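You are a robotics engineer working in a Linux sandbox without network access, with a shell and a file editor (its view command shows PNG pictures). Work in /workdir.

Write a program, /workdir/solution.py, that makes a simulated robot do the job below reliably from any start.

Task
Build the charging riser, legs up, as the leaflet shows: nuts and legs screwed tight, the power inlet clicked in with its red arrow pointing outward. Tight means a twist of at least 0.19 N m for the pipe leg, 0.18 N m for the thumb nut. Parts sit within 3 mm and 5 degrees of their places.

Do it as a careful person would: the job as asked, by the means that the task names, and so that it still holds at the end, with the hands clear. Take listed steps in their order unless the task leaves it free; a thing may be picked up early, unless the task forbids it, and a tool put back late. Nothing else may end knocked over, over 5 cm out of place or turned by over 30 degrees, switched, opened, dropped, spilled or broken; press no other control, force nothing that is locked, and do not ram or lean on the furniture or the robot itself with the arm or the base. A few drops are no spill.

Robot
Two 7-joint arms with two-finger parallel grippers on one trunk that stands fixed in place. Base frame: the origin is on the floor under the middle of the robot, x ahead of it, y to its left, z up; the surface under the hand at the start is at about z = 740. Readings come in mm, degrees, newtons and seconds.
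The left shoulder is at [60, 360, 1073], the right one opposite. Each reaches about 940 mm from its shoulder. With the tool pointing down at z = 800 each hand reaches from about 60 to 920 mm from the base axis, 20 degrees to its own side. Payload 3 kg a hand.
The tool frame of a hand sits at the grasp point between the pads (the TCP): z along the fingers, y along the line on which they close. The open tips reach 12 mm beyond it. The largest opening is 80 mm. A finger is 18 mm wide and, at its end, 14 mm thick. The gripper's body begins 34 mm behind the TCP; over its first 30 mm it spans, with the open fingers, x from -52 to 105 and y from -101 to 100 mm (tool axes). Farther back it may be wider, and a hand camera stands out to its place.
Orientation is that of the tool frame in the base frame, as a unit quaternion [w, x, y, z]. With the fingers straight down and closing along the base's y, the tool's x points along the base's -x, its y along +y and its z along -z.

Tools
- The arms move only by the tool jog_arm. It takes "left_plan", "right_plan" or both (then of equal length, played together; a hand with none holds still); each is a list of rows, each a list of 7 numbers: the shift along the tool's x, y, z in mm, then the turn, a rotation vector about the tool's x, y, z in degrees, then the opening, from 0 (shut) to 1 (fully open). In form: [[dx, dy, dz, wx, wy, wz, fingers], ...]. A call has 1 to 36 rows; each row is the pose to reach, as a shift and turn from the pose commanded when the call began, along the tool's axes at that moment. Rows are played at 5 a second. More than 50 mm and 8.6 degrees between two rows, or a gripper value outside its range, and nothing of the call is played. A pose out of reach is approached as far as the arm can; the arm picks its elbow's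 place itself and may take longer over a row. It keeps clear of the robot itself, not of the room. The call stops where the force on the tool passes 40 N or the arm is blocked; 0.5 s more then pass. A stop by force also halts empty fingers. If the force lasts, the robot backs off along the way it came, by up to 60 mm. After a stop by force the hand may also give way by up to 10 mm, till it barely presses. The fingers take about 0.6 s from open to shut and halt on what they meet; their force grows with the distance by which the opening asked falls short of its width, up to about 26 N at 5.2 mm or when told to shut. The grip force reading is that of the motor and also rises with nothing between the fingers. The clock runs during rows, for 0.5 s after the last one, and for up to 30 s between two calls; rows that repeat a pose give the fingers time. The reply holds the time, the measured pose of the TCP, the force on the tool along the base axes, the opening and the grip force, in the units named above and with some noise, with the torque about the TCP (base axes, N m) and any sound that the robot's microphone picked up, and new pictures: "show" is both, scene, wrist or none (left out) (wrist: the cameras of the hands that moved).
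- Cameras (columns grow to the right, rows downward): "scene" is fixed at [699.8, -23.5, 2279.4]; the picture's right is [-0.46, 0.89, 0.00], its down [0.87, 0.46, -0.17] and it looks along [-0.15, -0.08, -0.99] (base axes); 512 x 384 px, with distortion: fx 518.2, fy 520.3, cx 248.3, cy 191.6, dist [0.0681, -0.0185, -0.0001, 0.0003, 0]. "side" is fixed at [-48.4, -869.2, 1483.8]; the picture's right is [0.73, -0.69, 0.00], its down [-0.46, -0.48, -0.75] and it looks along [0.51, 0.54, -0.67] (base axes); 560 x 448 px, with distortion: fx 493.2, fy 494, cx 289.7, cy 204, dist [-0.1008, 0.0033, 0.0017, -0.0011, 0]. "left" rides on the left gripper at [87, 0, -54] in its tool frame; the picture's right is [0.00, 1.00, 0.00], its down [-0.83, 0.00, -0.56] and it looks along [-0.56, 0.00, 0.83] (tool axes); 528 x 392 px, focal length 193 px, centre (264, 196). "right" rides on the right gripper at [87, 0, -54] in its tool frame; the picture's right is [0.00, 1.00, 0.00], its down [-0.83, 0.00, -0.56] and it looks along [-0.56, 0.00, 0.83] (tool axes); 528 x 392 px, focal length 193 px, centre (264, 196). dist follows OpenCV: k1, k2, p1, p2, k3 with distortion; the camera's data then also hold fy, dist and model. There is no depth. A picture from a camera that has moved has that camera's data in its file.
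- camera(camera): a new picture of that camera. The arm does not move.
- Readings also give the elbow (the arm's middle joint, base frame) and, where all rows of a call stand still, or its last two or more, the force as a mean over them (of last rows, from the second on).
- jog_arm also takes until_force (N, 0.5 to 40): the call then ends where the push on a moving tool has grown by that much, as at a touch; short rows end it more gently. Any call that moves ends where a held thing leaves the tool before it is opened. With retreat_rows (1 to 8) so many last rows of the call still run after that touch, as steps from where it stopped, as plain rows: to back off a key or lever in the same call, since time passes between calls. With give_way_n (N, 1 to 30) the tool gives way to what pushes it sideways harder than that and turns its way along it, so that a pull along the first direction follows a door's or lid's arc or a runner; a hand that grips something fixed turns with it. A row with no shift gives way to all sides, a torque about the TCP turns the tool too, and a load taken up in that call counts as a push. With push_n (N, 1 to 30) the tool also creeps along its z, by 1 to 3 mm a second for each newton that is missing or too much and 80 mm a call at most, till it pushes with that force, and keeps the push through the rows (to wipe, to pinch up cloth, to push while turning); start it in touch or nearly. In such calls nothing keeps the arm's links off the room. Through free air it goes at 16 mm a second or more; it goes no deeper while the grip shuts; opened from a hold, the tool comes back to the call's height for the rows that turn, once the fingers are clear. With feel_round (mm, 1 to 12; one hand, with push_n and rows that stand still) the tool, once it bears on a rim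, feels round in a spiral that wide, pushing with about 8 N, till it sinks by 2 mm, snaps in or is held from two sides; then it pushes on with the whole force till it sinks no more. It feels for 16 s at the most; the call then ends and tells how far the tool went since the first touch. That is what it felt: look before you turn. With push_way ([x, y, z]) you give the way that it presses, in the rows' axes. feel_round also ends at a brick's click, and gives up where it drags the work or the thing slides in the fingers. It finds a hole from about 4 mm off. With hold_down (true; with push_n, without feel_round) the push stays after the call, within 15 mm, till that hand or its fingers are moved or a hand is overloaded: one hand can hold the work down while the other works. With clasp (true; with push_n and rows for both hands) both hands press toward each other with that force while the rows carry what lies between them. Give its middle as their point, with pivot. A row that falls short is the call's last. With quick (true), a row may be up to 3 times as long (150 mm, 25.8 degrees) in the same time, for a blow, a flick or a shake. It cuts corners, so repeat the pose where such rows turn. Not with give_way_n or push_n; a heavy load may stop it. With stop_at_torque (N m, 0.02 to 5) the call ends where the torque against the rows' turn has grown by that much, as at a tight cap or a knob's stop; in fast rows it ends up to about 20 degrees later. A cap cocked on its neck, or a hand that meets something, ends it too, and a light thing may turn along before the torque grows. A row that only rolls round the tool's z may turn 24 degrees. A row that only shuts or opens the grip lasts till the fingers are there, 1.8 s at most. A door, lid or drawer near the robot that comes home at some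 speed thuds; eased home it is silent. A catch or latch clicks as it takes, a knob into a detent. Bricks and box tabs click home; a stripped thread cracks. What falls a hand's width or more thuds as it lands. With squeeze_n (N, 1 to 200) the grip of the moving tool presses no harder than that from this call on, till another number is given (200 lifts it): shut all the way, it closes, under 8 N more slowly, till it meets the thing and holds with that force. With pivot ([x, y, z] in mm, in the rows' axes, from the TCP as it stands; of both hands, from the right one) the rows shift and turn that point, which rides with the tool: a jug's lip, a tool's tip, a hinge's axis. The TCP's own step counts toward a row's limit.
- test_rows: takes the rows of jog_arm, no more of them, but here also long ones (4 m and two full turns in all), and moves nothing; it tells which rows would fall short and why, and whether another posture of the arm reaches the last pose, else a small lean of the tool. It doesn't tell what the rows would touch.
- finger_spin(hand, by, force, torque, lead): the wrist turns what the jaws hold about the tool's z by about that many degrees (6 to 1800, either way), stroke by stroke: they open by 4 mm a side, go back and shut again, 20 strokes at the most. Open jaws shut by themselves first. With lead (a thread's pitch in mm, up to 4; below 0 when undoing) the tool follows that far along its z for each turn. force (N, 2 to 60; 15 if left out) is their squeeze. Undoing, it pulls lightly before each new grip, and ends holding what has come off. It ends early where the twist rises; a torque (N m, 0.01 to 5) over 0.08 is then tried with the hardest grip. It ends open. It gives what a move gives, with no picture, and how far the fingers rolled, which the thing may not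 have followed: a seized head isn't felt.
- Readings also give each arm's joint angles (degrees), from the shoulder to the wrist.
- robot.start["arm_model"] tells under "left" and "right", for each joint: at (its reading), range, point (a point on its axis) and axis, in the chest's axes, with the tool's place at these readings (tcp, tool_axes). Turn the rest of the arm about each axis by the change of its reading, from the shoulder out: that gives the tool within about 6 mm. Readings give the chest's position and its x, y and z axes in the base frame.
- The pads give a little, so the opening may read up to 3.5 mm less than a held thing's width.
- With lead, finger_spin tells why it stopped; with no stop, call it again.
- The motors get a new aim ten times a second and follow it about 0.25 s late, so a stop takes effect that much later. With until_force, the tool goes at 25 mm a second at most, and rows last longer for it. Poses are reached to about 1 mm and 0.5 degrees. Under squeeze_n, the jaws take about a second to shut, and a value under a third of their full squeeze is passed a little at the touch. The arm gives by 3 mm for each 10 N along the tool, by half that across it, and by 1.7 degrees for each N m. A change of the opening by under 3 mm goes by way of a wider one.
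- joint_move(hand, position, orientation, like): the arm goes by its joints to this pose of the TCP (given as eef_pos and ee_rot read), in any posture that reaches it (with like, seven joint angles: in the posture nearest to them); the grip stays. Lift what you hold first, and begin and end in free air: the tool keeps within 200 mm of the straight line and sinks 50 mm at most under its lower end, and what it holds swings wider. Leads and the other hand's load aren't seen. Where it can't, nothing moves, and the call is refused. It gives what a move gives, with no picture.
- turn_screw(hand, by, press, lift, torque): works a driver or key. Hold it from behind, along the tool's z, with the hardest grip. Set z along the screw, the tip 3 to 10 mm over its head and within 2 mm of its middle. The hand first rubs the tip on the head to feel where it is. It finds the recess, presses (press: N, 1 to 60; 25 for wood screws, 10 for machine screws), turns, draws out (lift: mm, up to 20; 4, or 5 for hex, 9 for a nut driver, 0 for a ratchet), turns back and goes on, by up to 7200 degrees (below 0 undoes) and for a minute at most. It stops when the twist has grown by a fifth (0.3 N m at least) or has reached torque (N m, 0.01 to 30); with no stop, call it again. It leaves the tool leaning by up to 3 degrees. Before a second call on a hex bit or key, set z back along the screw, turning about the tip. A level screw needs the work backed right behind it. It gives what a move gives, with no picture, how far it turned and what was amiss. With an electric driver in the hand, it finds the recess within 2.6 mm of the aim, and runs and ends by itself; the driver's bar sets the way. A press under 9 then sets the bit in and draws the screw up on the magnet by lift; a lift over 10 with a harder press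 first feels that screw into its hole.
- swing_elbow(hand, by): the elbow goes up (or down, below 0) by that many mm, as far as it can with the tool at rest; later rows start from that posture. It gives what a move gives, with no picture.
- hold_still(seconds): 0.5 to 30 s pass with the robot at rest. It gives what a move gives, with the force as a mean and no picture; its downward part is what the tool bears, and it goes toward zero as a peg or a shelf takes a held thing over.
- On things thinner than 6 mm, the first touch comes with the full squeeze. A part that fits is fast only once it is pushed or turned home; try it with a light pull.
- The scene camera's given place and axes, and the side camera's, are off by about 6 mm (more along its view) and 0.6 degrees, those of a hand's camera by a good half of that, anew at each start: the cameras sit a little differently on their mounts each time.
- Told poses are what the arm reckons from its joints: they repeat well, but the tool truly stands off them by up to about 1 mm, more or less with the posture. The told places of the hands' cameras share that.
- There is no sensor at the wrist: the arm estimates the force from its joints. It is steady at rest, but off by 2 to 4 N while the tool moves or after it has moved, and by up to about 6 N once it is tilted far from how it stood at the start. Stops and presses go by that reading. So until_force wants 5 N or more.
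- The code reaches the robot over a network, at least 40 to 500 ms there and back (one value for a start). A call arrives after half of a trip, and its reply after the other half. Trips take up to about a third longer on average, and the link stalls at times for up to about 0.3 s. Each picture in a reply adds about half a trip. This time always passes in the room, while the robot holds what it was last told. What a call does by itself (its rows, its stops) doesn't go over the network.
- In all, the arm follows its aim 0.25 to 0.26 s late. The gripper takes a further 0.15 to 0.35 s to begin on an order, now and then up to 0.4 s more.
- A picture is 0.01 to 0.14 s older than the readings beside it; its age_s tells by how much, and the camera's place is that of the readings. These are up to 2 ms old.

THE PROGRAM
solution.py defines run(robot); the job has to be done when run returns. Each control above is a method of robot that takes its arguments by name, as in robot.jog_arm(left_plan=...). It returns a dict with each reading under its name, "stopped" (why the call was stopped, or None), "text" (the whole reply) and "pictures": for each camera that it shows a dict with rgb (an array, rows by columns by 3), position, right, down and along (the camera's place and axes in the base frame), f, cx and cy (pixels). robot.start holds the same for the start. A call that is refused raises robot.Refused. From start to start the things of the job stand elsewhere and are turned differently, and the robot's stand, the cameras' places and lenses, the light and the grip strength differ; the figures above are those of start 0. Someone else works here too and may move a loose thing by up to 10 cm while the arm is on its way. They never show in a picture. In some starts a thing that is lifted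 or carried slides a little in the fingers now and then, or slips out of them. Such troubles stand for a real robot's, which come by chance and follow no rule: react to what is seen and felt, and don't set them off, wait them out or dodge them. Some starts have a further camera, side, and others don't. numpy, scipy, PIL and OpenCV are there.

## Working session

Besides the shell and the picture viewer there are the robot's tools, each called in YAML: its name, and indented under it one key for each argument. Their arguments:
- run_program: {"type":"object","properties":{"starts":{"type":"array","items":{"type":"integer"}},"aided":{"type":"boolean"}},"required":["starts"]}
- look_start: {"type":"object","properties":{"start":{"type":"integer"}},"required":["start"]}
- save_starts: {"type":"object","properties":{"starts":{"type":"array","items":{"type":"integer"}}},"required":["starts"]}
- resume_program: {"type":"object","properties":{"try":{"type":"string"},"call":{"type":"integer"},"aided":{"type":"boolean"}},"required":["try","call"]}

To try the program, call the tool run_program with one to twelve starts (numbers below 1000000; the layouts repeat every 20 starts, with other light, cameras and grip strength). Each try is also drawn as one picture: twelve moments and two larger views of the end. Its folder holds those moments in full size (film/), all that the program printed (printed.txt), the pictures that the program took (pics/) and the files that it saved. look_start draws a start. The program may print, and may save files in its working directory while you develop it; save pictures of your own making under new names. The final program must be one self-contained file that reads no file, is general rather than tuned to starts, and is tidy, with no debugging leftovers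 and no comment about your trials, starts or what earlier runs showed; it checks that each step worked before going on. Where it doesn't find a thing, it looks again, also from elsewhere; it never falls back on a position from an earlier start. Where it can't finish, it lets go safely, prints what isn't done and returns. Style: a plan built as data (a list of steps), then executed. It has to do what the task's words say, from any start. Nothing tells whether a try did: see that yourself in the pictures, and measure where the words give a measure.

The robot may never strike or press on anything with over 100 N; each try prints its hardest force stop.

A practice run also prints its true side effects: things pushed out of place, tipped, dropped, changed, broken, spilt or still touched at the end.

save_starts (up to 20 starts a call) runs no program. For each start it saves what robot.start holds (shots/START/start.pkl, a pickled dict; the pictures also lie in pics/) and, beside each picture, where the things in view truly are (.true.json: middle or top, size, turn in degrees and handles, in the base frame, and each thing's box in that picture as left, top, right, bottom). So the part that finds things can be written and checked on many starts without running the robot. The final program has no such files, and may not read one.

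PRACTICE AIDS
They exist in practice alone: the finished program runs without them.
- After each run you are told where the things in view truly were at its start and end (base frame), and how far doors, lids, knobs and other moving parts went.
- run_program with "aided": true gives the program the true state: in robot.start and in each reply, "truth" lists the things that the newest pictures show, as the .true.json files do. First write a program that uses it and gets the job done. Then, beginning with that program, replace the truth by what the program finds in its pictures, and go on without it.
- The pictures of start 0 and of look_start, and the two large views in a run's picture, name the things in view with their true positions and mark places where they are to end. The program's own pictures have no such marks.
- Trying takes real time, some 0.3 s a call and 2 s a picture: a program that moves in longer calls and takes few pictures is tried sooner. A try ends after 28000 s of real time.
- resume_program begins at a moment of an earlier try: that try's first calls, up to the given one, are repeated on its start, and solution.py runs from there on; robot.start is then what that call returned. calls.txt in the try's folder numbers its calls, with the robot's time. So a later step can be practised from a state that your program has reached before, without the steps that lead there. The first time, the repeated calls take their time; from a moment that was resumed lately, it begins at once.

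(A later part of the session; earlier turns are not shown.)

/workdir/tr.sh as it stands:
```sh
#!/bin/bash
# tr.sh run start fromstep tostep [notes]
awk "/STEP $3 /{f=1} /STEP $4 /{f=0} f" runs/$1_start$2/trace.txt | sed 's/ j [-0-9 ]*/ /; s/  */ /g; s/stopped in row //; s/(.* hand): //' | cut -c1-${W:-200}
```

```bash
cd /workdir && cat src/c_vision.py
```

```text
# ---------------------------------------------------------------- seeing

def finger_solids(opening):
    """The corners of the pads and of the shanks, in the tool's frame."""
    pad = grid((-9, 9), (0, 14.5), (-7, 11))
    shank = np.r_[grid((-9, 9), (10, 15), (-6,)), grid((-9, 9), (12, 27), (-22, -36))]
    return [(solid + (0, opening / 2, 0)) * (1, side, 1) for solid in (pad, shank) for side in (1, -1)]


def ramp(value, low, high):
    return np.clip((value - low) / (high - low), 0, 1)


def sample(image, pixels, how=cv2.INTER_LINEAR):
    """The image's values at a table of pixels."""
    return cv2.remap(image, pixels.astype(np.float32), None, how, borderMode=cv2.BORDER_REPLICATE)


class Camera:
    """What is known of a hand camera: its pose in the tool's frame, and the colour in which it shows the table."""

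    def __init__(self, picture, tool):
        self.mount = inv(tool) @ pose_from(picture["position"], [picture[axis] for axis in ("right", "down", "along")])
        self.table_colour = None


class View:
    """A picture of a hand camera, with the pose that the tool had."""

    def __init__(self, picture, camera, tool, opening):
        self.camera, self.tool = camera, tool
        self.focus, self.middle = picture["f"], np.array([picture["cx"], picture["cy"]]) - 0.5
        self.rgb = cv2.GaussianBlur(picture["rgb"].astype(np.float32), (0, 0), 0.6)
        self.lab = cv2.cvtColor(self.rgb / 255, cv2.COLOR_RGB2Lab) * np.float32([1, 1.5, 1.5])
        self.clear = np.zeros(self.rgb.shape[:2], np.float32)
        self.clear[1:int(self.pixels(apply(tool, (14, 0, -34)))[1]) - 2, 1:-1] = 1
        self.blank(self.clear, finger_solids(opening), tool)
        self.clear = cv2.erode(self.clear, np.ones((7, 7)))

    @property
    def pose(self):
        return self.tool @ self.camera.mount

    def pixels(self, points):
        local = apply(inv(self.pose), points)
        return np.clip(self.middle + self.focus * local[..., :2] / np.maximum(local[..., 2:], 0.01), -9000, 9000)

    def on_level(self, pixel, z):
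        ray = self.pose[:3, :3] @ np.r_[pixel - self.middle, self.focus]
        return self.pose[:3, 3] + ray * (z - self.pose[2, 3]) / ray[2]

    def blank(self, mask, solids, pose):
        for solid in solids:
            cv2.fillConvexPoly(mask, cv2.convexHull(self.pixels(apply(pose, solid)).round().astype(np.int32)), 0)

    def without(self, parts):
        """The same picture, with these parts left out of account."""
        view = copy.copy(self)
        view.clear = self.clear.copy()
        for part in parts:
            self.blank(view.clear, part.kind.shape.solids, part.pose)
        view.clear = cv2.erode(view.clear, np.ones((5, 5)))
        return view

    @cached_property
    def shades(self):
        """For each shade, how much each pixel has of it, from 0 to 1."""
        red, green, blue = np.log((self.rgb + 8) / (self.camera.table_colour + 8)).transpose(2, 0, 1)
        cool, yellow = (blue - red) / 2, 2 * green - red - blue
        warm, grey = ramp(cool, 0.21, 0.14), ramp(cool, 0.11, 0.19) * ramp(cool, 0.46, 0.39)
        gold = warm * ramp(yellow, 0.05, 0.12)
        return {"warm": warm, "gold": gold, "deep gold": gold * ramp(yellow - cool, 0.05, 0.12),
                "blue": ramp(cool, 0.34, 0.42),
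                "dark": np.maximum(grey * ramp(green, 0.75, 0.4), ramp(green, -0.7, -1.1)),
                "white": grey * ramp(green, -0.05, 0.2), "bore": ramp(green, -0.1, -0.6)}

    @cached_property
    def grain(self):
        """The edge at each pixel as a complex number: its strength, up to 1, and twice its normal's angle."""
        down, right = np.gradient(self.lab, axis=(0, 1))
        return ((right + 1j * down) ** 2).sum(2) / ((right ** 2 + down ** 2).sum(2) + 6) * self.clear

    def shows(self, pixels):
        return sample(self.clear, pixels[None], cv2.INTER_NEAREST)[0] > 0

    def contour(self, shape, pose):
        """Points on the edges that the shape would show: in its own frame, in the picture, and the outward normals."""
        outlines = [self.pixels(apply(pose, solid)).astype(np.float32) for solid in shape.solids]
        orders = [cv2.convexHull(outline, returnPoints=False)[:, 0] for outline in outlines]
        loops = [solid[order[::-1]] for solid, order in zip(shape.solids, orders)]
        eye = (inv(pose) @ self.pose)[2, 3]
        loops += [mark for mark in shape.marks if eye > mark[0, 2] + 15]
        loops += [mark[::-1] for mark in shape.under_marks if eye < mark[0, 2] - 15]
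        points, ahead = [], []
        for number, loop in enumerate(loops):
            sides = np.roll(loop, -1, axis=0) - loop
            ends = np.cumsum(norm(sides, axis=1))
            marks = np.arange(0.7, ends[-1], 0.16 * np.sqrt(ends[-1]))
            side = np.searchsorted(ends, marks)
            way = sides[side] / norm(sides[side], axis=1)[:, None]
            spots = loop[side] + sides[side] - way * (ends[side] - marks)[:, None]
            free = np.ones(len(spots), bool)
            for other, (outline, order) in enumerate(zip(outlines, orders)):
                if other != number < len(outlines):
                    free &= [cv2.pointPolygonTest(outline[order], pixel.tolist(), False) < 0
                             for pixel in self.pixels(apply(pose, spots))]
            points.append(spots[free])
            ahead.append((spots + 0.2 * way)[free])
        points = np.vstack(points)
        pixels = self.pixels(apply(pose, points))
        normals = (self.pixels(apply(pose, np.vstack(ahead))) - pixels)[:, ::-1] * (-1, 1)
        return points, pixels, normals / (norm(normals, axis=1)[:, None] + 1e-9)

    def edges(self, shape, pose, reach):
        """Contour points with an edge within reach pixels, that edge's pixel and normal, and how many were tried."""
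        points, pixels, normals = self.contour(shape, pose)
        steps = np.arange(-reach - 0.75, reach + 0.8, 0.25)
        across = pixels[:, None] + steps[:, None] * normals[:, None]
        beside = normals[:, None, ::-1] * (-1, 1)
        profile = sum(sample(self.lab, across + k * beside, cv2.INTER_CUBIC) for k in (-1, 0, 1)) / 3
        change = profile[:, :-4] - profile[:, 4:]
        strength = change[..., 0] if shape.bright_inside else norm(change, axis=2)
        before, here, after = strength[:, :-2], strength[:, 1:-1], strength[:, 2:]
        worth = np.where((here >= before) & (here > after) & (here > 1.5), here, 0)
        best = np.arange(len(points)), (worth * np.exp(-2 * (steps[3:-3] / reach) ** 2)).argmax(1)
        bend = np.minimum(before + after - 2 * here, -1e-6)
        offset = (steps[3:-3] + 0.125 * (before - after) / bend)[best]
        shown = self.shows(pixels)
        found = shown & (worth[best] > 0)
        return points[found], (pixels + offset[:, None] * normals)[found], normals[found], shown.sum()

    def tally(self, shape, pose, shifts=np.zeros((1, 2), int)):
        """For each shift in pixels, how well each point of the contour lies on an edge of the picture."""
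        _, pixels, normals = self.contour(shape, pose)
        columns, rows = np.clip(pixels.round().astype(int) + shifts[:, None], 0, np.array(self.clear.T.shape) - 1).T
        return (np.complex64(normals @ (1, -1j))[:, None] ** 2 * self.grain[rows, columns]).real.T

    def match(self, shape, pose, span):
        """Shifts the pose on its level, by about span mm at most, to where its contour meets most edges."""
        middle = apply(pose, np.vstack(shape.solids).mean(0))
        reach = int(span * self.focus / norm(middle - self.pose[:3, 3])) + 1
        shifts = grid(*[range(-reach, reach + 1)] * 2).astype(int)
        scores = self.tally(shape, pose, shifts).mean(1)
        shift = self.on_level(self.pixels(middle) + shifts[scores.argmax()], middle[2]) - middle
        return scores.max(), pose_of(*shift) @ pose

    def blobs(self, kind, floor):
        """The places on this floor where the picture has a patch of the kind's colour and size, the likeliest first."""
        (height, radius), pitch = kind.core, 3.0
        xs, ys = (np.arange(-330, 330, pitch) + middle for middle in self.tool[:2, 3])
        plane = grid(xs, ys, [floor + height]).reshape(len(xs), len(ys), 3)
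        pixels = self.pixels(plane)
        clear, shade = sample(self.clear, pixels), sample(self.shades[kind.core_shade], pixels)
        distance = norm(np.mgrid[-20:21, -20:21], axis=0) * pitch
        disc, rim = (area / area.sum() for area in (distance < radius, abs(distance - kind.radius - 9) < 4))
        score = (cv2.filter2D(shade * clear, -1, disc)
                 * cv2.filter2D(sample(self.shades["warm"], pixels) * (1 - shade) * clear, -1, rim))
        peaks = (score > 0.3) & (score == cv2.dilate(score, np.ones((11, 11))))
        return plane[peaks][np.argsort(-score[peaks])] - (0, 0, height)

    def patches(self, kind, within):
        """The middle and the area, in pixels, of each patch of the kind's colour within a mask."""
        shade = self.shades.get(f"deep {kind.shade}", self.shades[kind.shade])
        mask = np.uint8(cv2.blur(shade, (3, 3)) * cv2.erode(within, np.ones((5, 5))) > 0.5)
        for operation, size in ((cv2.MORPH_OPEN, 2), (cv2.MORPH_CLOSE, 9), (cv2.MORPH_OPEN, 5)):
            mask = cv2.morphologyEx(mask, operation, np.ones((size, size)))
        _, _, boxes, middles = cv2.connectedComponentsWithStats(mask)
        return zip(middles[1:], boxes[1:, cv2.CC_STAT_AREA])

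    def colour_share(self, kind, pose):
        """How much of the part shows the kind's colour."""
        (height, radius), upright = kind.core, tilt_of(pose) < 10
        points = lathe((0.4 * radius, height), (0.8 * radius, height)) if upright else (kind.corners + kind.middle) / 2
        pixels = self.pixels(apply(pose, points))
        shown, shade = self.shows(pixels), self.shades[kind.core_shade if upright else kind.shade]
        return sample(shade, pixels[None])[0] @ shown / max(shown.sum(), 16)


def misses(views, edges, pose):
    """How many pixels the shape's contour lies outside the edges that were found."""
    return np.concatenate([((view.pixels(apply(pose, points)) - pixels) * normals).sum(1)
                           for view, (points, pixels, normals, _) in zip(views, edges)])


def fit(shape, views, pose, free, frame=None, reaches=(3, 2, 1.5)):
    """Moves the pose along the free axes of the frame till the shape lies on the pictures' edges.

    Returns that pose and the share of the contour that agrees with it.
    """
    frame = pose_of(*pose[:3, 3]) if frame is None else frame

    def moved(values):
        return frame @ pose_of(*values[1:] @ np.eye(6)[free]) @ inv(frame) @ pose

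    for reach in reaches:
        edges = [view.edges(shape, pose, reach) for view in views]
        if sum(len(found[0]) for found in edges) < 12:
            return pose, 0.0
        result = least_squares(lambda values: np.r_[misses(views, edges, moved(values)) + values[0],
                                                    2 * values[0], 0.03 * values[1:]],
                               np.zeros(len(free) + 1), loss="cauchy", f_scale=reach / 5, ftol=1e-4)
        pose = moved(result.x)
    return pose, (abs(result.fun[:-len(result.x)]) < 0.7).sum() / sum(found[3] for found in edges)


def level_axes(kind, pose):
    """The axes along which a part can be seen to move on a level floor."""
    return [X, Y, RZ] if kind.symmetry or 10 < tilt_of(pose) < 170 else [X, Y]


def recognise(kind, view, guesses, span=9):
    """The pose of a part near the best of the guessed poses, and how sure that is, from 0 to 1."""
    score, pose = max((view.match(kind.shape, guess, span) for guess in guesses), key=lambda match: match[0])
    if score < 0.3:
        return pose, 0.0
    pose, agreement = fit(kind.shape, [view], pose, level_axes(kind, pose))
    return pose, score * agreement * min(1, 1.3 * view.colour_share(kind, pose))


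def is_reversed(kind, view, pose):
    """Whether an upright part that has a front shows it on the other side."""
    as_given, turned = (view.match(kind.shape, pose @ pose_of(rz=turn), 2)[0] for turn in (0, 180))
    return kind.symmetry == 360 and tilt_of(pose) < 10 and turned > as_given


def ballot(kind, views, attitudes, place, span):
    """For each attitude, the pose within span mm of the place on which the pictures agree most. The best come first."""
    places = place + grid(*[np.linspace(-span, span, 31)] * 3)
    pixels = [view.pixels(places) for view in views]
    window = [int(views[0].focus * kind.radius / norm(place - views[0].pose[:3, 3]))] * 2
    colour = sum(sample(cv2.blur(view.shades[kind.shade], window), at[None])[0] for view, at in zip(views, pixels))
    shifts = [np.unique((at - view.pixels(place)).round().astype(int), axis=0, return_inverse=True)
              for view, at in zip(views, pixels)]
    results = []
    for attitude in attitudes:
        votes = colour * sum(view.tally(kind.close_up, pose_of(*place) @ attitude, steps).mean(1)[which.ravel()]
                             for view, (steps, which) in zip(views, shifts))
        results.append((votes.max(), pose_of(*places[votes.argmax()]) @ attitude))
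    return [pose for _, pose in sorted(results, key=lambda result: -result[0])]


def identify(kind, views, place):
    """The pose of a part whose middle is near the place, however it lies, and how sure that is, from 0 to 1."""
    sightings = []
    for tilt in kind.tilts:
        rough = ballot(kind, views, kind.attitudes(tilt), place, 22)[0]
        for guess in ballot(kind, views, kind.attitudes(tilt), apply(rough, kind.middle), 8)[:5]:
            pose, agreement = fit(kind.close_up, views, guess, ALL_AXES, pose_of(*place), (4, 3, 2, 1.5))
            edges = np.concatenate([view.tally(kind.close_up, pose)[0] for view in views])
            colour = np.mean([view.colour_share(kind, pose) for view in views])
            score = edges.mean() * agreement * min(1, 1.3 * colour)
            sightings.append((score * np.sqrt(len(edges)) * (1.05 if tilt_of(pose) < 10 else 1), pose, score))
    sightings.sort(key=lambda sighting: -sighting[0])  #DEV
    note("identify", *["t%.0f %.1f %.2f;" % (tilt_of(s[1]), s[0], s[2]) for i, s in enumerate(sightings) if all(s[1][:3, 2] @ o[1][:3, 2] < 0.95 for o in sightings[:i])][:3], apply(sightings[0][1], kind.middle))  #DEV
    return max(sightings, key=lambda sighting: sighting[0])[1:]


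def spot(loops, views, middle, span, turns):
    """Finds a large bright outline roughly, within span mm of the pose `middle` and on its level."""
    pitch = 3.0
    half = int(norm(np.vstack(loops), axis=1).max() / pitch) + 4
    steps = np.arange(-span // pitch - half, span // pitch + half) * pitch
    plane = grid(steps, steps, [0]).reshape(len(steps), len(steps), 3)
    slopes, seen, best = 0, 0.5, (-1, None)
    for view in views:
        pixels = view.pixels(apply(middle, plane))
        slope = np.dstack(np.gradient(cv2.GaussianBlur(sample(view.lab[..., 0], pixels), (0, 0), 1.2)))
        clear = sample(view.clear, pixels)[..., None]
        slopes, seen = slopes + slope * clear / (norm(slope, axis=2, keepdims=True) + 1.5), seen + clear
    for turn in turns:
        mask = np.zeros((2 * half + 1, 2 * half + 1), np.float32)
        corners = [loop[:, :2] @ pose_of(rz=turn)[1::-1, :2].T / pitch + half for loop in loops]
        cv2.fillPoly(mask, [loop.round().astype(np.int32) for loop in corners], 1)
        template = np.dstack(np.gradient(cv2.GaussianBlur(mask, (0, 0), 1.2)))
        scores = cv2.matchTemplate(slopes / seen, template / norm(template, axis=2).sum(), cv2.TM_CCORR)
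        _, score, _, (column, row) = cv2.minMaxLoc(scores)
        if score > best[0]:
            best = score, middle @ pose_of(*plane[row + half, column + half], rz=turn)
    return best[::-1]


def calibrate(views, board):
    """Finds the mount of the views' camera together with the board's pose, which is returned with its agreement."""
    camera = views[0].camera
    for reach in (6, 4, 2, 1.5):
        edges, mount = [view.edges(BOARD, board, reach) for view in views], camera.mount

        def errors(values):
            camera.mount = mount @ pose_of(*values[:6])
            return np.r_[misses(views, edges, board @ pose_of(*values[6:9], rz=values[9])) + values[10],
                         0.01 * values]

        values = least_squares(errors, np.zeros(11), loss="cauchy", f_scale=reach / 5, ftol=1e-5).x
        camera.mount, board = mount @ pose_of(*values[:6]), board @ pose_of(*values[6:9], rz=values[9])
    return fit(BOARD, views, board, [X, Y, Z, RZ], reaches=(1.5,))
```

```bash
cd /workdir && cat src/d_arm.py src/dev.py
```

```text
# ---------------------------------------------------------------- arms

FINGERS_DOWN = pose_of(ry=180)
WRIST_MIDDLE, WRIST_SPAN = -45, 150     # the part of joint 7's range that plans may use
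STROKE = 270                            # of the wrist in screwing
TOUCH = 8                               # N
TIPS, PALM = 13, 32                     # how far the fingers reach beyond the grasp point, and the room behind it
ROW_SHIFT, ROW_TURN, ROW_ROLL, MOST_ROWS = 45, 8.4, 23.5, 36


class Linkage:
    """The kinematics of one arm."""

    def __init__(self, model, chest):
        self.zero = np.array(model["at"])
        self.points = apply(chest, model["point"])
        self.axes = np.array([chest[:3, :3] @ axis / norm(axis) for axis in model["axis"]])
        self.tool = chest @ pose_from(model["tcp"], model["tool_axes"])
        self.shoulder = self.points[0]
        self.roll_sign = np.sign(self.axes[6] @ self.tool[:3, 2])
        self.solve = lru_cache(256)(self.solve)

    def forward(self, joints):
        """The tool's pose, and a point on each joint's axis with that axis."""
        motion, points, axes = np.eye(4), [], []
        for point, axis, angle in zip(self.points, self.axes, joints - self.zero):
            points.append(apply(motion, point))
            axes.append(motion[:3, :3] @ axis)
            turn = pose_of(0, 0, 0, *axis * angle)
            turn[:3, 3] = point - apply(turn, point)
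            motion = motion @ turn
        return motion @ self.tool, np.array(points), np.array(axes)

    def bearing(self, pose):
        return np.degrees(np.arctan2(pose[1, 3] - self.shoulder[1], pose[0, 3] - self.shoulder[0]))

    def posture(self, pose):
        """The joint angles that reach the pose with the elbow up, or None."""
        return self.solve(pose.tobytes())

    def solve(self, pose_bytes):
        pose = np.frombuffer(pose_bytes).reshape(4, 4)
        joints = np.array([self.bearing(pose) * np.sign(self.axes[0, 2]), 20, 0, 125, 0, 35, 0])
        joints[6] = self.roll_sign * yaw_of(inv(self.forward(joints)[0]) @ pose)
        ease = np.array([1, 1, 0.2, 1, 1, 1, 1])
        for _ in range(25):
            tool, points, axes = self.forward(joints)
            error = np.r_[pose[:3, 3] - tool[:3, 3], 300 * np.radians(vector_of(pose @ inv(tool))[3:])]
            if norm(error) < 1:
                joints[6] = WRIST_MIDDLE + wrapped(joints[6] - WRIST_MIDDLE)
                return joints
            slope = np.c_[np.cross(axes, tool[:3, 3] - points), 300 * axes].T * ease
            step = np.degrees(ease * (slope.T @ np.linalg.solve(slope @ slope.T + 25 * np.eye(6), error)))
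            joints += step / max(1, abs(step).max() / 30)
            joints[3] = max(joints[3], 44)
        return None

    def reaches(self, pose):
        """Whether the pose is reached with room to spare in the joints, and away from the other shoulder."""
        joints = self.posture(pose)
        if joints is None:
            return False
        wrist = self.forward(joints)[1][5]
        return (50 < joints[3] < 168 and abs(joints[4]) < 120 and joints[5] > 0
                and abs(joints[6] - WRIST_MIDDLE) < WRIST_SPAN
                and norm((wrist - self.shoulder * (1, -1, 1))[:2]) > 300 and wrist[1] / self.shoulder[1] > -1.1)

    def forearm_skin(self, joints):
        """Points on the underside of balls that cover the wrist and the forearm."""
        _, points, axes = self.forward(joints)
        wrist, elbow, inward = points[5], points[3], -np.sign(self.shoulder[1]) * axes[5]
        balls = [(0, -10, 50), (0, 75, 52), (0.15, 80, 42), (0.3, 75, 38), (0.45, 60, 42), (0.6, 15, 62)]
        return np.vstack([wrist + part * (elbow - wrist) + aside * inward + radius * BALL_SKIN
                          for part, aside, radius in balls])

    def body(self, tool, *openings):
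        """Points on the hand and the forearm with the tool at this pose, and on the fingers at these openings."""
        points = apply(tool, np.vstack([HAND_SKIN, *[fingers_skin(opening) for opening in openings]]))
        joints = self.posture(tool)
        return points if joints is None else np.vstack([points, self.forearm_skin(joints)])


HAND_SKIN = np.vstack([skin(solid, 12) for solid in (
    grid((-30, 30), (-101, 101), (-100, -34)), grid((-52, -30), (-25, 25), (-75, -34)),     # body
    grid((30, 107), (-24, 24), (-90, -41)), lathe((85, -125), (85, -190)))])                # camera, wrist
FINGER_SKIN = np.vstack([skin(solid * (1, 1, 1.22), 4) for solid in finger_solids(0)[::2]])
BALL_SKIN = np.vstack([ring(np.cos(angle), -np.sin(angle), 12) for angle in (0, 0.6, 1.2)])


def fingers_skin(opening):
    return np.vstack([(FINGER_SKIN + (0, opening / 2, 0)) * (1, side, 1) for side in (1, -1)])


class Arm:
    """One arm: its latest readings, the pose it was last told to hold, and its moves."""

    def __init__(self, robot, side):
        start = robot.start
        self.robot, self.side, self.outward = robot, side, 1 if side == "left" else -1
        self.linkage = Linkage(start["arm_model"][side], pose_from(start["chest position"], start["chest axes"]))
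        self.rest = pose_of(*self.linkage.shoulder[:2] + (340, 230 * self.outward), TABLE_HEIGHT + 310) @ FINGERS_DOWN
        self.load = None    # the part in the fingers, with its pose in the tool's frame
        self.sounds = []    # of catches that took or let go
        self.tangled = False    # whether it has fallen short since it last got a fresh posture
        self.read(start)
        self.aim, self.jaws = self.pose, self.opening
        self.camera = Camera(start["pictures"][side], self.pose)

    def read(self, reply):
        w, x, y, z = reply[f"{self.side}_ee_rot"]
        self.pose = pose_of(*reply[f"{self.side}_eef_pos"], *Rotation.from_quat([x, y, z, w]).as_rotvec(degrees=True))
        self.joints = np.array(reply[f"{self.side}_joint angles"])
        self.opening = reply[f"{self.side}_opening"]
        self.sounds += re.findall("snap|click|pop", str(reply.get("heard", "")))
        self.force = np.array(reply[f"{self.side}_force"])  #DEV
        self.twist = -float(self.pose[:3, 2] @ reply[f"{self.side}_ft_torque"])

    def call(self, control, **arguments):
        try:
            reply = getattr(self.robot, control)(**arguments)
        except self.robot.Refused as refusal:
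            raise Shortfall(f"the {self.side} arm refused a move: {refusal}") from refusal
        self.read(reply)
        trace_call(self, control, arguments, reply)  #DEV
        return reply

    def look(self):
        reply = self.robot.camera(camera=self.side)
        log_view(self, reply)  #DEV
        return View(reply["pictures"][self.side], self.camera, self.pose, self.opening)

    def play(self, poses, jaws=None, **options):
        """Plays one row for each pose, with the openings in mm. Tells whether a stop that was asked for ended it."""
        jaws = np.broadcast_to(self.jaws if jaws is None else jaws, len(poses))
        rows = [[*vector_of(inv(self.aim) @ pose).round(3).tolist(), float(np.clip(opening / 80, 0, 1))]
                for pose, opening in zip(poses, jaws)]
        reply = self.call("jog_arm", **{f"{self.side}_plan": rows}, **options)
        text, stopped, self.jaws = reply["text"], reply["stopped"], jaws[-1]
        short = abs(vector_of(inv(poses[-1]) @ self.pose)).max() > 4
        if "on the row's line" in text:
            self.aim = nearest_on([self.aim, *poses], self.pose)
        elif stopped or short:
            self.aim = self.pose
        else:
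            self.aim = poses[-1] @ pose_of(*0.1 * vector_of(inv(poses[-1]) @ self.pose))
        if self.load and ("left the tool" in text or self.opening < 8):
            name, self.load = self.load.kind.name, None
            raise Trouble(f"the {name} slipped out of the fingers")
        if short and ("out of reach" in text or (stopped and not options) or "blocked" in text):
            self.tangled |= not stopped
            raise Shortfall(f"the {self.side} arm {'was stopped' if stopped else 'fell short'}")
        return bool(stopped)

    def follow(self, poses, jaws=None, **options):
        return any(self.play(poses[first:first + MOST_ROWS], jaws, **options)
                   for first in range(0, len(poses), MOST_ROWS))

    def move(self, pose, jaws=None, stride=ROW_SHIFT):
        self.follow(line(self.aim, pose, stride) + [pose], jaws)

    def feel_toward(self, pose, force=TOUCH):
        """Goes there slowly, and tells whether something withstood that force on the way."""
        return self.follow(line(self.aim, pose, 2.5 if force <= TOUCH else 1), until_force=force)

    def set_jaws(self, opening):
        self.play([self.aim], opening)

    def body(self, tool, *openings):
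        """Points on the arm and on its load with the tool at this pose."""
        points = self.linkage.body(tool, *openings)
        return np.vstack([points, apply(tool @ self.load.pose, self.load.kind.skin)]) if self.load else points

    @property
    def usual_joints(self):
        """The joint angles that the present aim has with the elbow up."""
        joints = self.linkage.posture(self.aim)
        return self.joints if joints is None else joints

    def roll_to(self, tool):
        """The roll round the tool's z by which the wrist gets to that pose."""
        return (self.linkage.posture(tool)[6] - self.usual_joints[6]) * self.linkage.roll_sign

    def wrist_room(self, way):
        """How far the tool can still roll, that way round its z."""
        return way * STROKE / 2 - self.linkage.roll_sign * (self.joints[6] - WRIST_MIDDLE)

    def raise_elbow(self):
        """Swings the elbow back up, with the tool at rest, once it has strayed aside."""
        if abs(self.joints[2]) > 35:
            self.call("swing_elbow", hand=self.side, by=300)

    def untangle(self, goal):
        """Goes by the joints to the goal, or else to the rest pose, to end with the elbow up."""
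        with contextlib.suppress(Shortfall):
            self.move(at_height(self.aim, goal[2, 3]))
        for pose in filter(self.linkage.reaches, (goal, self.rest)):
            x, y, z, w = Rotation.from_matrix(pose[:3, :3]).as_quat().tolist()
            with contextlib.suppress(Shortfall):
                self.call("joint_move", hand=self.side, position=pose[:3, 3].tolist(), orientation=[w, x, y, z],
                          like=self.linkage.posture(pose).tolist())
                self.aim = self.pose
                break
        self.tangled = False


def line(start, end, stride=ROW_SHIFT, roll=None):
    """Row poses from start to end. Of the rolls round the tool's z that lead there, the one nearest `roll` is taken."""
    across = np.cross(start[:3, 2], end[:3, 2])
    lean = across / max(norm(across), 1e-9) * np.degrees(np.arctan2(norm(across), start[:3, 2] @ end[:3, 2]))
    spin = yaw_of(inv(pose_of(0, 0, 0, *lean) @ start) @ end)
    if roll is not None:
        spin = roll + wrapped(spin - roll)
    shift = end[:3, 3] - start[:3, 3]
    count = max(1, int(np.ceil(max(norm(shift) / stride, np.hypot(norm(lean), spin) / ROW_TURN))))
    poses = []
    for part in np.arange(1, count + 1) / count:
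        poses.append(pose_of(0, 0, 0, *lean * part) @ start @ pose_of(rz=spin * part))
        poses[-1][:3, 3] = start[:3, 3] + shift * part
    return poses


def nearest_on(poses, pose):
    """The place on a path of row poses that comes nearest to the pose."""
    path = [start @ pose_of(*part * vector_of(inv(start) @ end))
            for start, end in zip(poses, poses[1:]) for part in np.linspace(0, 1, 25)]
    return min(path, key=lambda place: norm((place - pose) * (50, 50, 50, 1)))


def rolls(start, angle, stride=ROW_ROLL):
    """Row poses that only roll round the tool's z."""
    count = max(1, int(np.ceil(abs(angle) / stride)))
    return [start @ pose_of(rz=angle * k / count) for k in range(1, count + 1)]



import pickle, time, sys
np.set_printoptions(precision=2, suppress=True, linewidth=220)
TRACE = open("trace.txt", "w")
VIEWS = open("views.pkl", "wb")
NCALL = [0, 0]
def note(*a):
    print("##", *a, file=TRACE, flush=True)
def trace_call(arm, control, arguments, reply):
    NCALL[0] += 1
    extra = [l.replace("the commanded pose now lies on the row's line, as far along as the tool got", "").replace("the force on the tool changed by as much as was asked", "TOUCH").replace("the commanded pose is now the measured one", "") for l in reply["text"].split("\n") if not l.startswith(("left_", "right_", "chest", "time_s", "left joints", "right joints", "stops so far"))]
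    args = {("n" if k.endswith("plan") else k): (len(v) if k.endswith("plan") else v) for k, v in arguments.items() if k not in ("position", "orientation", "like", "hand", "camera")}
    e = vector_of(arm.pose @ inv(FINGERS_DOWN))
    print(NCALL[0], reply["time_s"], arm.side[0], control[:3], " ".join(f"{k[:5]}={v}" for k, v in args.items()), *e[:3].round(1), "y%.1f t%.1f" % (yaw_of(arm.pose @ inv(FINGERS_DOWN)), 180 - tilt_of(arm.pose)), "F", *arm.force.round().astype(int), "tw%.2f" % arm.twist, "o%.1f" % arm.opening, "j", *arm.joints.round().astype(int), *extra, file=TRACE, flush=True)
def log_view(arm, reply):
    NCALL[0] += 1
    picture, truth = reply["pictures"][arm.side], reply.get("truth")
    why = sys._getframe(2).f_code.co_name
    print(NCALL[0], "view", NCALL[1], why, file=TRACE, flush=True)
    pickle.dump(dict(n=NCALL[1], call=NCALL[0], why=why, side=arm.side, picture=picture, truth=truth, mount=arm.camera.mount, colour=arm.camera.table_colour, tool=arm.pose, opening=arm.opening, load=arm.load and (arm.load.kind.name, arm.load.pose)), VIEWS); VIEWS.flush()
    NCALL[1] += 1
def resumed(robot):
    for side in ("left", "right"):
        robot.start.setdefault("pictures", {})[side] = robot.camera(camera=side)["pictures"][side]
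    if "arm_model" not in robot.start:
        robot.start["arm_model"] = {'left': {'at': [29.81, -5.07, 4.46, 128.45, 0.5, 56.62, 34.01], 'range': [[-164.0, 164.0], [-99.0, 99.0], [-164.0, 164.0], [6.0, 174.0], [-164.0, 164.0], [-33.0, 179.0], [-209.0, 119.0]], 'point': [[60.0, 360.0, 0.0], [60.0, 360.0, 0.0], [35.8, 373.9, 314.8], [103.7, 327.6, 322.0], [406.7, 122.4, 179.5], [406.7, 122.4, 179.5], [479.7, 73.2, 72.5]], 'axis': [[0.0, 0.0, -1.0], [0.4971, 0.8677, 0.0], [0.0766, -0.0439, -0.9961], [0.5629, 0.8265, 0.0069], [-0.6922, 0.4668, 0.5505], [0.5589, 0.8292, -0.0004], [0.0005, 0.0001, 1.0]], 'slides': [False, False, False, False, False, False, False], 'tcp': [479.6, 73.2, -27.5], 'tool_axes': [[-1.0, -0.0005, 0.0005], [-0.0005, 1.0, -0.0001], [-0.0005, -0.0001, -1.0]]}, 'right': {'at': [-12.02, -8.19, 0.67, 136.19, 0.12, 51.94, -11.37], 'range': [[-164.0, 164.0], [-99.0, 99.0], [-164.0, 164.0], [6.0, 174.0], [-164.0, 164.0], [-33.0, 179.0], [-209.0, 119.0]], 'point': [[60.0, -360.0, 0.0], [60.0, -360.0, 0.0], [16.0, -350.6, 312.8], [96.1, -366.7, 324.5], [442.5, -436.5, 153.1], [442.5, -436.5, 153.1], [528.8, -454.0, 46.2]], 'axis': [[0.0, 0.0, 1.0], [0.2082, 0.9781, 0.0], [-0.1393, 0.0296, 0.9898], [0.1968, 0.9804, -0.0017], [0.7724, -0.1561, -0.6157], [0.1981, 0.9802, 0.0], [0.001, -0.0002, -1.0]], 'slides': [False, False, False, False, False, False, False], 'tcp': [528.9, -454.0, -53.8], 'tool_axes': [[-1.0, 0.001, -0.001], [0.001, 1.0, -0.0002], [0.001, -0.0002, -1.0]]}}
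```

```bash
cd /workdir && cat runs/023_start65/printed.txt; ./tr.sh 023 65 5 6 | grep -v "^[0-9]* view" | head -150
```

```text
Fitting a foam pad: the foam pad slipped out of the fingers; trying again.
Fitting a foam pad: the foam pad is not in its seat; trying again.
Fitting a foam pad: the foam pad is not in its seat; trying again.
Fitting a cover plate: the cover plate slipped out of the fingers; trying again.
Stopped: no cover plate is to be seen. Not fitted: cover plate, thumb nut, thumb nut, flange, flange, flange, flange, pipe leg, pipe leg, pipe leg, pipe leg, foot glide, foot glide, foot glide, foot glide.
## STEP 5 cover plate (0, 0, 0.5)
## grasp cover plate right [ 559.98 -335.7 763.03 -0. -0. -6.09] hold [11.] 0 72.00000000000003 True 5.5
265 446.1 r jog n=11 559.1 -335.9 873.1 y-6.2 t0.1 F 1 -1 0 tw-0.28 o72.5 
## look cover plate 110 [-0. -0. 0. 0. 0. -0.] 0.92
267 448.4 r jog n=2 558.7 -334.6 872.9 y-6.2 t0.2 F 1 -1 0 tw-0.19 o72.5 
268 449.5 r jog n=3 559.1 -334.5 808.4 y-6.2 t0.2 F 0 0 -2 tw-0.30 o72.5 
## look cover plate 45 [ 0.18 -0.25 0. 0. 0. -0.01] 0.81
## height [-0.05 0.06 -0.97 0. 0. 0.01] 1.0
270 450.5 r jog n=1 559.0 -334.6 788.3 y-6.2 t0.2 F 0 -1 -1 tw-0.33 o72.5 
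271 453.2 r jog n=11 until=8 559.5 -334.5 763.1 y-6.2 t0.2 F -1 -3 -1 tw-0.14 o72.5 
272 455.1 r jog n=1 559.4 -334.6 762.9 y-6.2 t0.2 F 0 -3 -1 tw-0.16 o53.6 
## gripped [-0.2 -0.02 -0.13 -0.12 -0.11 0. ] 0.7 seen 0.5
274 456.3 r jog n=3 558.9 -334.8 792.8 y-6.2 t0.2 F 1 -2 -2 tw-0.21 o53.6 
275 459.5 r jog n=14 573.3 -76.0 821.4 y70.4 t0.2 F 0 2 -1 tw-0.27 o9.9 13 the held thing left the tool; 
## TROUBLE the cover plate slipped out of the fingers
276 460.6 r jog n=1 574.0 -78.0 822.0 y70.3 t0.0 F 1 -1 -1 tw-0.38 o17.9 
277 462.2 r jog n=5 574.1 -78.0 862.2 y70.3 t0.2 F 0 0 0 tw-0.23 o17.9 
## examine cover plate [576.17 -32.34 775.4 ]
278 467.1 r jog n=21 576.3 -33.6 924.3 y-147.6 t0.0 F 1 -2 1 tw-0.19 o79.8 
280 468.7 r swi by=300 576.7 -33.6 924.0 y-147.7 t0.0 F 0 -2 0 tw-0.29 o79.8 right hand out of reach, approached as far as the arm can: row 1
281 471.7 r jog n=12 576.8 -33.6 924.3 y122.1 t0.3 F 1 0 0 tw-0.36 o79.8 
283 474.8 r jog n=12 576.8 -33.9 924.1 y32.3 t0.3 F 0 -1 0 tw-0.17 o79.8 
284 475.7 r jog n=2 576.8 -33.9 924.2 y32.4 t0.3 F 0 0 0 tw-0.17 o79.8 
286 478.8 r jog n=12 576.3 -33.9 923.9 y-57.5 t0.1 F 1 -1 0 tw-0.12 o79.8 
## identify t28 5.6 0.20; t25 1.9 0.07; [574.97 -51.41 785.01]
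## examined cover plate [574.97 -51.41 785.01] tilt 28 score 0.20
288 509.6 r jog n=35 574.3 -79.0 949.8 y-151.4 t0.3 F -1 -2 -1 tw-0.15 o79.8 
## strays (0.31, array([336., 141., 758.]))
290 514.1 r jog n=12 574.4 -78.5 950.6 y118.7 t0.2 F 1 -1 1 tw-0.20 o79.8 
## strays (0.32, array([ 310., -192., 758.])) (0.4, array([260., 274., 758.]))
292 518.9 r jog n=12 574.3 -78.6 950.5 y28.6 t0.1 F 0 0 0 tw-0.16 o79.8 
## strays (0.36, array([ 532., -145., 788.])) (0.36, array([657., 656., 758.]))
294 524.3 r jog n=12 574.2 -78.0 950.6 y-61.2 t0.1 F 1 -2 -2 tw-0.34 o79.8 
## strays (0.29, array([ 306., -282., 758.])) (0.42, array([ 540., -130., 788.]))
296 529.7 r jog n=11 455.9 -172.2 990.0 y-0.2 t0.1 F 0 -1 1 tw-0.37 o79.8 
## strays (0.19, array([333., 23., 758.]))
298 533.5 r jog n=7 665.9 -313.2 989.8 y-0.1 t0.3 F -1 0 -1 tw-0.17 o79.8 
## strays
300 536.0 r swi by=300 666.2 -313.0 990.7 y-0.1 t0.2 F 0 -1 -2 tw-0.20 o79.8 right hand out of reach, approached as far as the arm can: row 1
301 537.9 r jog n=6 716.2 -513.2 990.6 y0.0 t0.1 F 0 -1 1 tw-0.09 o79.8 
## strays
303 541.1 r jog n=7 486.4 -492.4 990.6 y-0.0 t0.1 F 0 -1 -1 tw-0.38 o79.8 
## strays
305 544.5 r jog n=7 399.6 -590.4 1049.9 y0.0 t0.0 F 0 -1 -1 tw-0.27 o79.8 
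306 547.6 l jog n=12 455.8 107.3 1048.8 y0.0 t0.0 F 1 1 -1 tw-0.17 o80.0 
307 548.7 l jog n=3 456.5 107.6 989.0 y-0.0 t0.2 F 2 -1 0 tw-0.03 o80.0 
## strays (0.3, array([335., 153., 758.])) (0.36, array([ 534., -135., 788.]))
309 553.5 l jog n=7 666.2 248.0 989.2 y0.0 t0.1 F 1 1 0 tw0.03 o80.0 
## strays
311 557.0 l jog n=6 716.0 447.6 989.6 y0.0 t0.0 F 0 -1 0 tw-0.00 o80.0 
## strays
313 560.3 l jog n=7 486.0 427.6 989.7 y0.0 t0.0 F 1 0 -1 tw-0.02 o80.0 
## strays (0.25, array([362., 380., 758.]))
315 565.1 l jog n=9 399.5 589.9 1049.6 y0.0 t0.1 F 1 0 0 tw0.00 o80.0 
316 568.3 r jog n=12 456.6 -171.8 1049.9 y90.2 t0.3 F 0 -1 0 tw-0.12 o79.8 
317 569.4 r jog n=3 455.7 -172.5 990.0 y90.1 t0.3 F 1 -1 0 tw-0.24 o79.8 
## strays (0.2, array([ 269., -267., 758.])) (0.12, array([283., 157., 758.]))
319 573.7 r jog n=7 666.1 -312.4 989.7 y90.1 t0.1 F 1 -2 1 tw-0.12 o79.8 
## strays (0.25, array([ 307., -287., 758.])) (0.36, array([315., -49., 758.])) (0.33, array([323., 445., 758.]))
321 577.8 r jog n=6 715.9 -512.6 990.7 y90.1 t0.3 F 2 0 1 tw-0.28 o79.8 
## strays (0.42, array([ 306., -396., 758.])) (0.28, array([334., 277., 758.]))
323 581.8 r jog n=7 485.6 -492.3 990.2 y90.1 t0.3 F 0 -2 1 tw-0.14 o79.8 
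## strays (0.57, array([304., 111., 758.]))
## examine cover plate [303.83 111.08 758.03]
325 588.1 r jog n=20 304.9 111.7 991.4 y-117.5 t0.3 F -1 0 0 tw-0.33 o79.8 
326 589.3 r jog n=3 304.7 111.3 907.4 y-117.6 t0.3 F 0 -1 -1 tw-0.22 o79.8 
328 592.4 r jog n=12 304.7 111.2 907.7 y152.3 t0.1 F -1 -2 0 tw-0.24 o79.8 
329 593.4 r jog n=2 304.6 111.3 907.7 y152.5 t0.1 F -1 -2 0 tw-0.25 o79.8 
331 596.5 r jog n=12 303.6 111.3 907.0 y62.7 t0.1 F 0 -1 -3 tw-0.11 o79.8 
332 597.4 r jog n=2 303.7 111.3 907.1 y62.7 t0.1 F 0 -1 -3 tw-0.07 o79.8 
334 600.5 r jog n=12 303.7 110.8 906.6 y-27.3 t0.2 F 0 -1 1 tw-0.25 o79.8 
## identify t8 2.3 0.08; t25 1.9 0.07; [326.72 95.32 738.67]
## examined cover plate [326.72 95.32 738.67] tilt 8 score 0.08
336 621.5 r swi by=300 303.9 110.8 906.6 y-27.2 t0.2 F 0 -1 0 tw-0.33 o79.8 right hand out of reach, approached as far as the arm can: row 1
337 626.6 r jog n=22 400.0 -589.6 1049.4 y-0.1 t0.2 F 2 0 1 tw-0.14 o79.8 
338 629.7 l jog n=12 456.2 107.3 1049.6 y-90.2 t0.4 F 0 0 2 tw0.01 o80.0 
339 630.8 l jog n=3 455.6 107.3 990.2 y-90.1 t0.2 F 1 0 0 tw0.03 o80.0 
## strays (0.16, array([293., 216., 758.])) (0.21, array([ 316., -242., 758.]))
341 635.5 l jog n=7 666.1 247.8 989.4 y-90.0 t0.2 F 2 0 -1 tw0.06 o80.0 
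## strays (0.22, array([356., 291., 758.])) (0.31, array([325., 25., 758.]))
343 639.5 l jog n=6 715.9 448.4 990.1 y-90.1 t0.2 F 0 0 -1 tw-0.05 o80.0 
## strays (0.27, array([371., 436., 758.])) (0.28, array([338., 133., 758.])) (0.39, array([ 281., -396., 758.]))
345 644.0 l jog n=7 486.0 427.8 991.0 y-90.0 t0.3 F 2 0 -1 tw-0.10 o80.0 
## strays (0.12, array([292., 29., 758.]))
347 649.4 l jog n=15 399.2 589.7 1050.1 y-0.1 t0.2 F 2 -1 0 tw-0.00 o80.0 
348 651.6 r swi by=300 400.2 -589.5 1049.0 y-0.2 t0.2 F 1 0 -1 tw-0.13 o79.8 right hand out of reach, approached as far as the arm can: row 1
349 656.7 r jog n=22 456.5 -172.4 1049.6 y170.0 t0.2 F -1 -2 0 tw-0.34 o79.8 
350 657.9 r jog n=3 456.4 -172.3 990.0 y169.8 t0.2 F 2 -2 0 tw-0.15 o79.8 
## strays (0.33, array([ 537., -142., 788.]))
352 662.0 r jog n=7 665.9 -313.1 989.4 y169.9 t0.1 F 0 0 -1 tw-0.33 o79.8 
## strays (0.54, array([ 314., -299., 758.])) (0.41, array([357., 174., 758.]))
## examine cover plate [ 314.48 -298.77 758.03]
354 665.8 r swi by=300 666.8 -312.3 989.8 y170.0 t0.1 F 1 0 -1 tw-0.25 o79.8 right hand out of reach, approached as far as the arm can: row 1
355 668.0 r jog n=8 364.1 -287.1 989.8 y-166.5 t19.8 F 1 0 0 tw-0.25 o79.8 
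356 669.4 r jog n=4 363.4 -286.5 897.0 y-166.5 t20.1 F 0 1 0 tw-0.10 o79.8 
358 672.4 r jog n=12 364.0 -287.0 897.2 y103.3 t20.0 F -1 1 0 tw-0.13 o79.8 
360 675.6 r jog n=12 363.6 -287.2 897.7 y13.5 t19.8 F 0 -1 0 tw-0.27 o79.8 
362 678.7 r jog n=12 363.8 -286.9 897.6 y-76.5 t20.1 F 1 0 0 tw-0.36 o79.8 
## identify t27 2.9 0.10; t24 0.8 0.03; [ 287.3 -292.82 748.14]
## examined cover plate [ 287.3 -292.82 748.14] tilt 27 score 0.10
364 708.7 r jog n=35 716.0 -512.2 990.2 y170.4 t0.2 F 0 0 0 tw-0.17 o79.8 
## strays
366 712.0 r jog n=7 486.6 -492.5 989.7 y170.1 t0.0 F 0 -1 0 tw-0.27 o79.8 
## strays (0.29, array([307., -32., 758.]))
368 719.2 r jog n=25 400.7 -590.0 1050.1 y-0.0 t0.3 F -1 -1 0 tw-0.14 o79.8 
369 724.3 l jog n=22 456.6 107.5 1050.0 y-170.1 t0.3 F 2 2 -1 tw-0.00 o80.0 
370 725.5 l jog n=3 456.5 107.2 990.4 y-169.9 t0.3 F 2 1 1 tw0.01 o80.0 
## strays (0.36, array([ 544., -129., 788.])) (0.38, array([293., 362., 758.]))
372 730.1 l jog n=7 666.5 247.8 989.6 y-169.9 t0.3 F 1 0 -1 tw-0.01 o80.0 
## strays (0.36, array([347., 270., 758.]))
374 733.9 l jog n=6 716.3 448.4 990.0 y-169.9 t0.3 F 0 0 -2 tw-0.03 o80.0 
## strays
376 737.4 l jog n=7 486.4 427.7 990.6 y-169.9 t0.0 F 3 -1 0 tw0.02 o80.0 
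## strays (0.29, array([311., 20., 758.]))
Traceback (most recent call last):
 File "solution.py", line 1664, in run
 assembler.carry_out(step)
 ~~~~~~~~~~~~~~~~~~~^^^^^^
 File "solution.py", line 1640, in carry_out
 elif not self.bring(step):
 ~~~~~~~~~~^^^^^^
 File "solution.py", line 1612, in bring
 grasp = self.choose_grasp(step)
 File "solution.py", line 1343, in choose_grasp
 self.search(step.kind)
 ~~~~~~~~~~~^^^^^^^^^^^
 File "solution.py", line 1337, in search
 raise Stuck(f"no {kind.name} is to be seen")
<run_path>.Stuck: no cover plate is to be seen
378 740.7 l jog n=5 486.3 427.5 1030.5 y-169.9 t0.1 F 2 0 -1 tw-0.02 o80.0 
379 746.1 l jog n=24 399.4 590.0 1050.5 y0.1 t0.0 F 1 0 0 tw-0.02 o80.0 
```

```bash
cd /workdir && cat runs/023_start83/printed.txt; ./tr.sh 023 83 4 5 | grep -v "^[0-9]* view" | tail -70
```

```text
Fitting a coil unit: the coil unit slipped out of the fingers; trying again.
Fitting a cover plate: the cover plate slipped out of the fingers; trying again.
Fitting a thumb nut: the thumb nut slipped out of the fingers; trying again.
Fitting a foot glide: the foot glide slipped out of the fingers; trying again.
Fitting a foot glide: the foot glide does not lie as it did; trying again.
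All parts are fitted, but a power inlet may not be fast.
187 295.1 r jog n=12 331.2 -544.9 820.5 y-124.2 t20.0 F -1 1 0 tw0.00 o80.1 
## identify t0 18.4 0.80; t180 16.1 0.90; t91 7.0 0.37; [ 310.63 -531.35 753.45]
## examined power inlet [ 310.6 -531.35 753.39] tilt 0 score 0.80
## grasp power inlet right [ 312.72 -533.64 768.22 4.95 11.31 -47.08] hold [28.17] 12 42.0 False 50.7
189 320.9 r swi by=300 331.1 -545.2 820.7 y-124.3 t20.1 F -2 0 -1 tw0.02 o80.1 right hand out of reach, approached as far as the arm can: row 1
190 324.3 r jog n=14 313.0 -533.2 877.6 y-47.1 t12.1 F 0 0 1 tw-0.10 o42.0 
## look power inlet 110 [-0.12 0.61 0. 0. 0. 0. ] 0.79
192 327.5 r swi by=300 313.2 -533.5 877.7 y-47.2 t12.1 F -1 1 0 tw-0.12 o42.0 right hand out of reach, approached as far as the arm can: row 1
193 328.5 r jog n=2 313.3 -533.7 877.7 y-47.2 t12.1 F 0 0 0 tw0.01 o42.0 
194 329.7 r jog n=3 313.2 -534.0 812.8 y-47.2 t12.1 F -2 2 2 tw0.06 o42.0 
## look power inlet 45 [ 0.08 -0.41 0. 0. 0. -0.04] 0.75
## height [-0.03 0.86 -1.55 0. 0. 0.07] 0.99
196 330.6 r jog n=1 316.2 -537.7 791.9 y-47.1 t12.1 F 0 3 0 tw0.04 o42.0 
197 333.2 r jog n=10 until=8 312.8 -533.4 768.0 y-47.2 t12.1 F 0 -1 0 tw-0.17 o42.0 
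198 334.9 r jog n=1 313.2 -533.6 767.9 y-47.5 t12.1 F 1 -1 0 tw-0.10 o23.4 
## gripped [ 0.16 -0.03 -0.3 -0.07 -0.14 -0.01] 0.73 seen -0.3
200 336.2 r jog n=3 312.7 -533.8 797.8 y-47.6 t12.1 F 0 -1 -1 tw-0.09 o23.4 
201 338.0 r jog n=4 431.2 -525.4 798.0 y-29.9 t12.1 F -2 -1 2 tw-0.06 o23.4 
202 339.0 r jog n=2 430.3 -525.8 785.5 y-30.0 t12.1 F -1 0 0 tw-0.14 o23.4 
## load [-3.75 -0.21 2.23 -0. 2.83 0. ] 0.96 0.37 0.72 
## set down [ 428. -524. 740.05 -0. 0. -120. ] tilt 0 lean 12
204 340.0 r jog n=1 430.5 -525.8 775.0 y-30.0 t12.1 F 0 0 1 tw-0.11 o23.4 
205 341.6 r jog n=5 until=8 431.0 -526.0 767.8 y-30.0 t12.1 F 0 -2 1 tw-0.05 o23.4 5 TOUCH; 
206 342.8 r jog n=1 431.0 -526.0 767.8 y-30.0 t12.1 F 0 -2 0 tw0.01 o37.5 
207 344.2 r jog n=4 430.9 -525.8 822.0 y-30.0 t12.1 F 0 0 0 tw-0.03 o37.5 
## grasp power inlet right [ 428. -524. 768.55 0. -0. 60. ] hold [28.5] 0 52.0 True 6.1
208 347.8 r jog n=15 428.3 -524.7 878.8 y59.9 t0.0 F 0 -1 -1 tw-0.02 o52.5 
## look power inlet 110 [ 0.72 0.94 0. 0. 0. -0.12] 0.78
210 350.4 r jog n=2 428.3 -524.7 878.7 y59.7 t0.1 F 0 0 -1 tw-0.09 o52.5 
211 351.6 r jog n=3 428.6 -524.9 813.7 y59.7 t0.1 F 0 -1 0 tw-0.02 o52.5 
## look power inlet 45 [-0.19 -0.04 0. 0. 0. -0.04] 0.85
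## height [ 0.04 0.03 -0.05 0. 0. -0.06] 0.95
213 352.7 r jog n=1 428.8 -524.9 793.3 y59.7 t0.1 F -1 0 0 tw0.04 o52.5 
214 355.3 r jog n=10 until=8 429.1 -524.8 768.4 y59.7 t0.1 F -2 0 1 tw0.08 o52.5 
215 356.5 r jog n=1 429.2 -524.8 768.4 y59.7 t0.1 F -2 0 0 tw0.02 o33.3 
## gripped [ 0.44 0.05 -0.15 0.1 0.06 -0. ] 0.78 seen -0.9
217 357.8 r jog n=3 428.8 -524.9 798.2 y59.7 t0.1 F -1 0 -1 tw-0.15 o33.3 
218 361.9 r jog n=17 448.0 -71.5 834.3 y174.2 t0.2 F 1 -1 0 tw-0.15 o33.3 
219 362.8 r jog n=2 447.5 -72.7 813.7 y174.0 t0.3 F 0 0 0 tw-0.07 o33.3 
## load [-3.45 -0.11 1.56 0. 3.58 0. ] 0.96 0.59 0.66 
## board [ 0.43 -0.26 0.31 0. 0. 0.02] 0.94
221 364.2 r jog n=3 448.6 -72.9 800.3 y174.0 t0.4 F -2 -1 0 tw-0.08 o33.3 
222 366.6 r jog n=7 until=8 448.4 -72.3 785.4 y174.0 t0.2 F -1 -1 -1 tw-0.02 o33.3 heard: snap 7 TOUCH; 
## touch gap 0.9 rest 4 entry 13.2 [0. 0. 0.]
223 368.8 r jog n=7 until=16 448.4 -72.3 785.4 y174.0 t0.3 F 0 -1 0 tw-0.08 o33.3 7 TOUCH; 
224 369.9 r jog n=1 448.4 -72.3 785.4 y174.0 t0.3 F 0 -1 0 tw-0.00 o47.4 
225 371.3 r jog n=4 448.3 -72.5 839.6 y173.9 t0.3 F -1 0 0 tw-0.06 o47.4 
226 372.8 r jog n=2 448.6 -72.7 834.8 y173.9 t0.3 F -1 -1 1 tw-0.06 o0.0 
227 373.8 r jog n=2 448.6 -72.4 812.9 y173.9 t0.3 F -1 0 0 tw-0.18 o0.0 
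228 376.0 r jog n=8 until=8 448.2 -72.5 797.8 y174.0 t0.3 F -1 0 0 tw-0.15 o0.0 8 TOUCH; 
229 379.0 r jog n=13 until=27 448.2 -72.3 797.8 y174.0 t0.3 F 0 -1 3 tw-0.04 o0.0 12 TOUCH; 
## pressed gap 1.0 ['snap']
230 381.8 r jog n=13 until=27 448.1 -72.4 797.8 y173.9 t0.3 F 0 -1 1 tw-0.12 o0.0 11 TOUCH; 
## pressed gap 1.0 ['snap']
231 384.8 r jog n=13 until=27 448.2 -72.2 797.8 y174.2 t0.1 F 1 -1 0 tw-0.04 o0.0 12 TOUCH; 
## pressed gap 1.0 ['snap']
232 387.7 r jog n=13 until=27 448.1 -72.2 797.8 y174.2 t0.1 F -1 -1 0 tw-0.11 o0.0 11 TOUCH; 
## pressed gap 1.0 ['snap']
233 388.7 r jog n=2 448.7 -73.0 841.3 y174.2 t0.2 F 0 0 -2 tw-0.04 o0.0 
234 390.1 r jog n=1 448.7 -73.0 841.3 y174.2 t0.2 F 0 0 -1 tw-0.00 o60.0 
## board [-0.15 0.03 -0.21 0. 0. 0.04] 0.73
## seated? [-0.22 -0.11 0.03] 0.76 colour 0.77 match 0.63
## DOUBT felt False
## examine power inlet [448.53 -72.53 774.07]
236 392.8 r jog n=9 448.2 -72.8 845.8 y-143.4 t0.1 F -1 0 0 tw-0.04 o80.1 
238 395.9 r jog n=12 448.3 -72.4 845.8 y126.6 t0.3 F 0 0 0 tw-0.07 o80.1 
240 399.1 r jog n=12 448.0 -72.5 845.5 y36.5 t0.2 F 1 -1 0 tw-0.10 o80.1 
242 402.2 r jog n=12 448.5 -73.1 845.9 y-53.7 t0.3 F 1 -1 0 tw-0.08 o80.1 
## identify t2 8.7 0.38; t179 5.7 0.32; t96 4.6 0.23; [448.36 -72.79 770.04]
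## examined power inlet [448.61 -72.82 769.99] tilt 0 score 0.38
```

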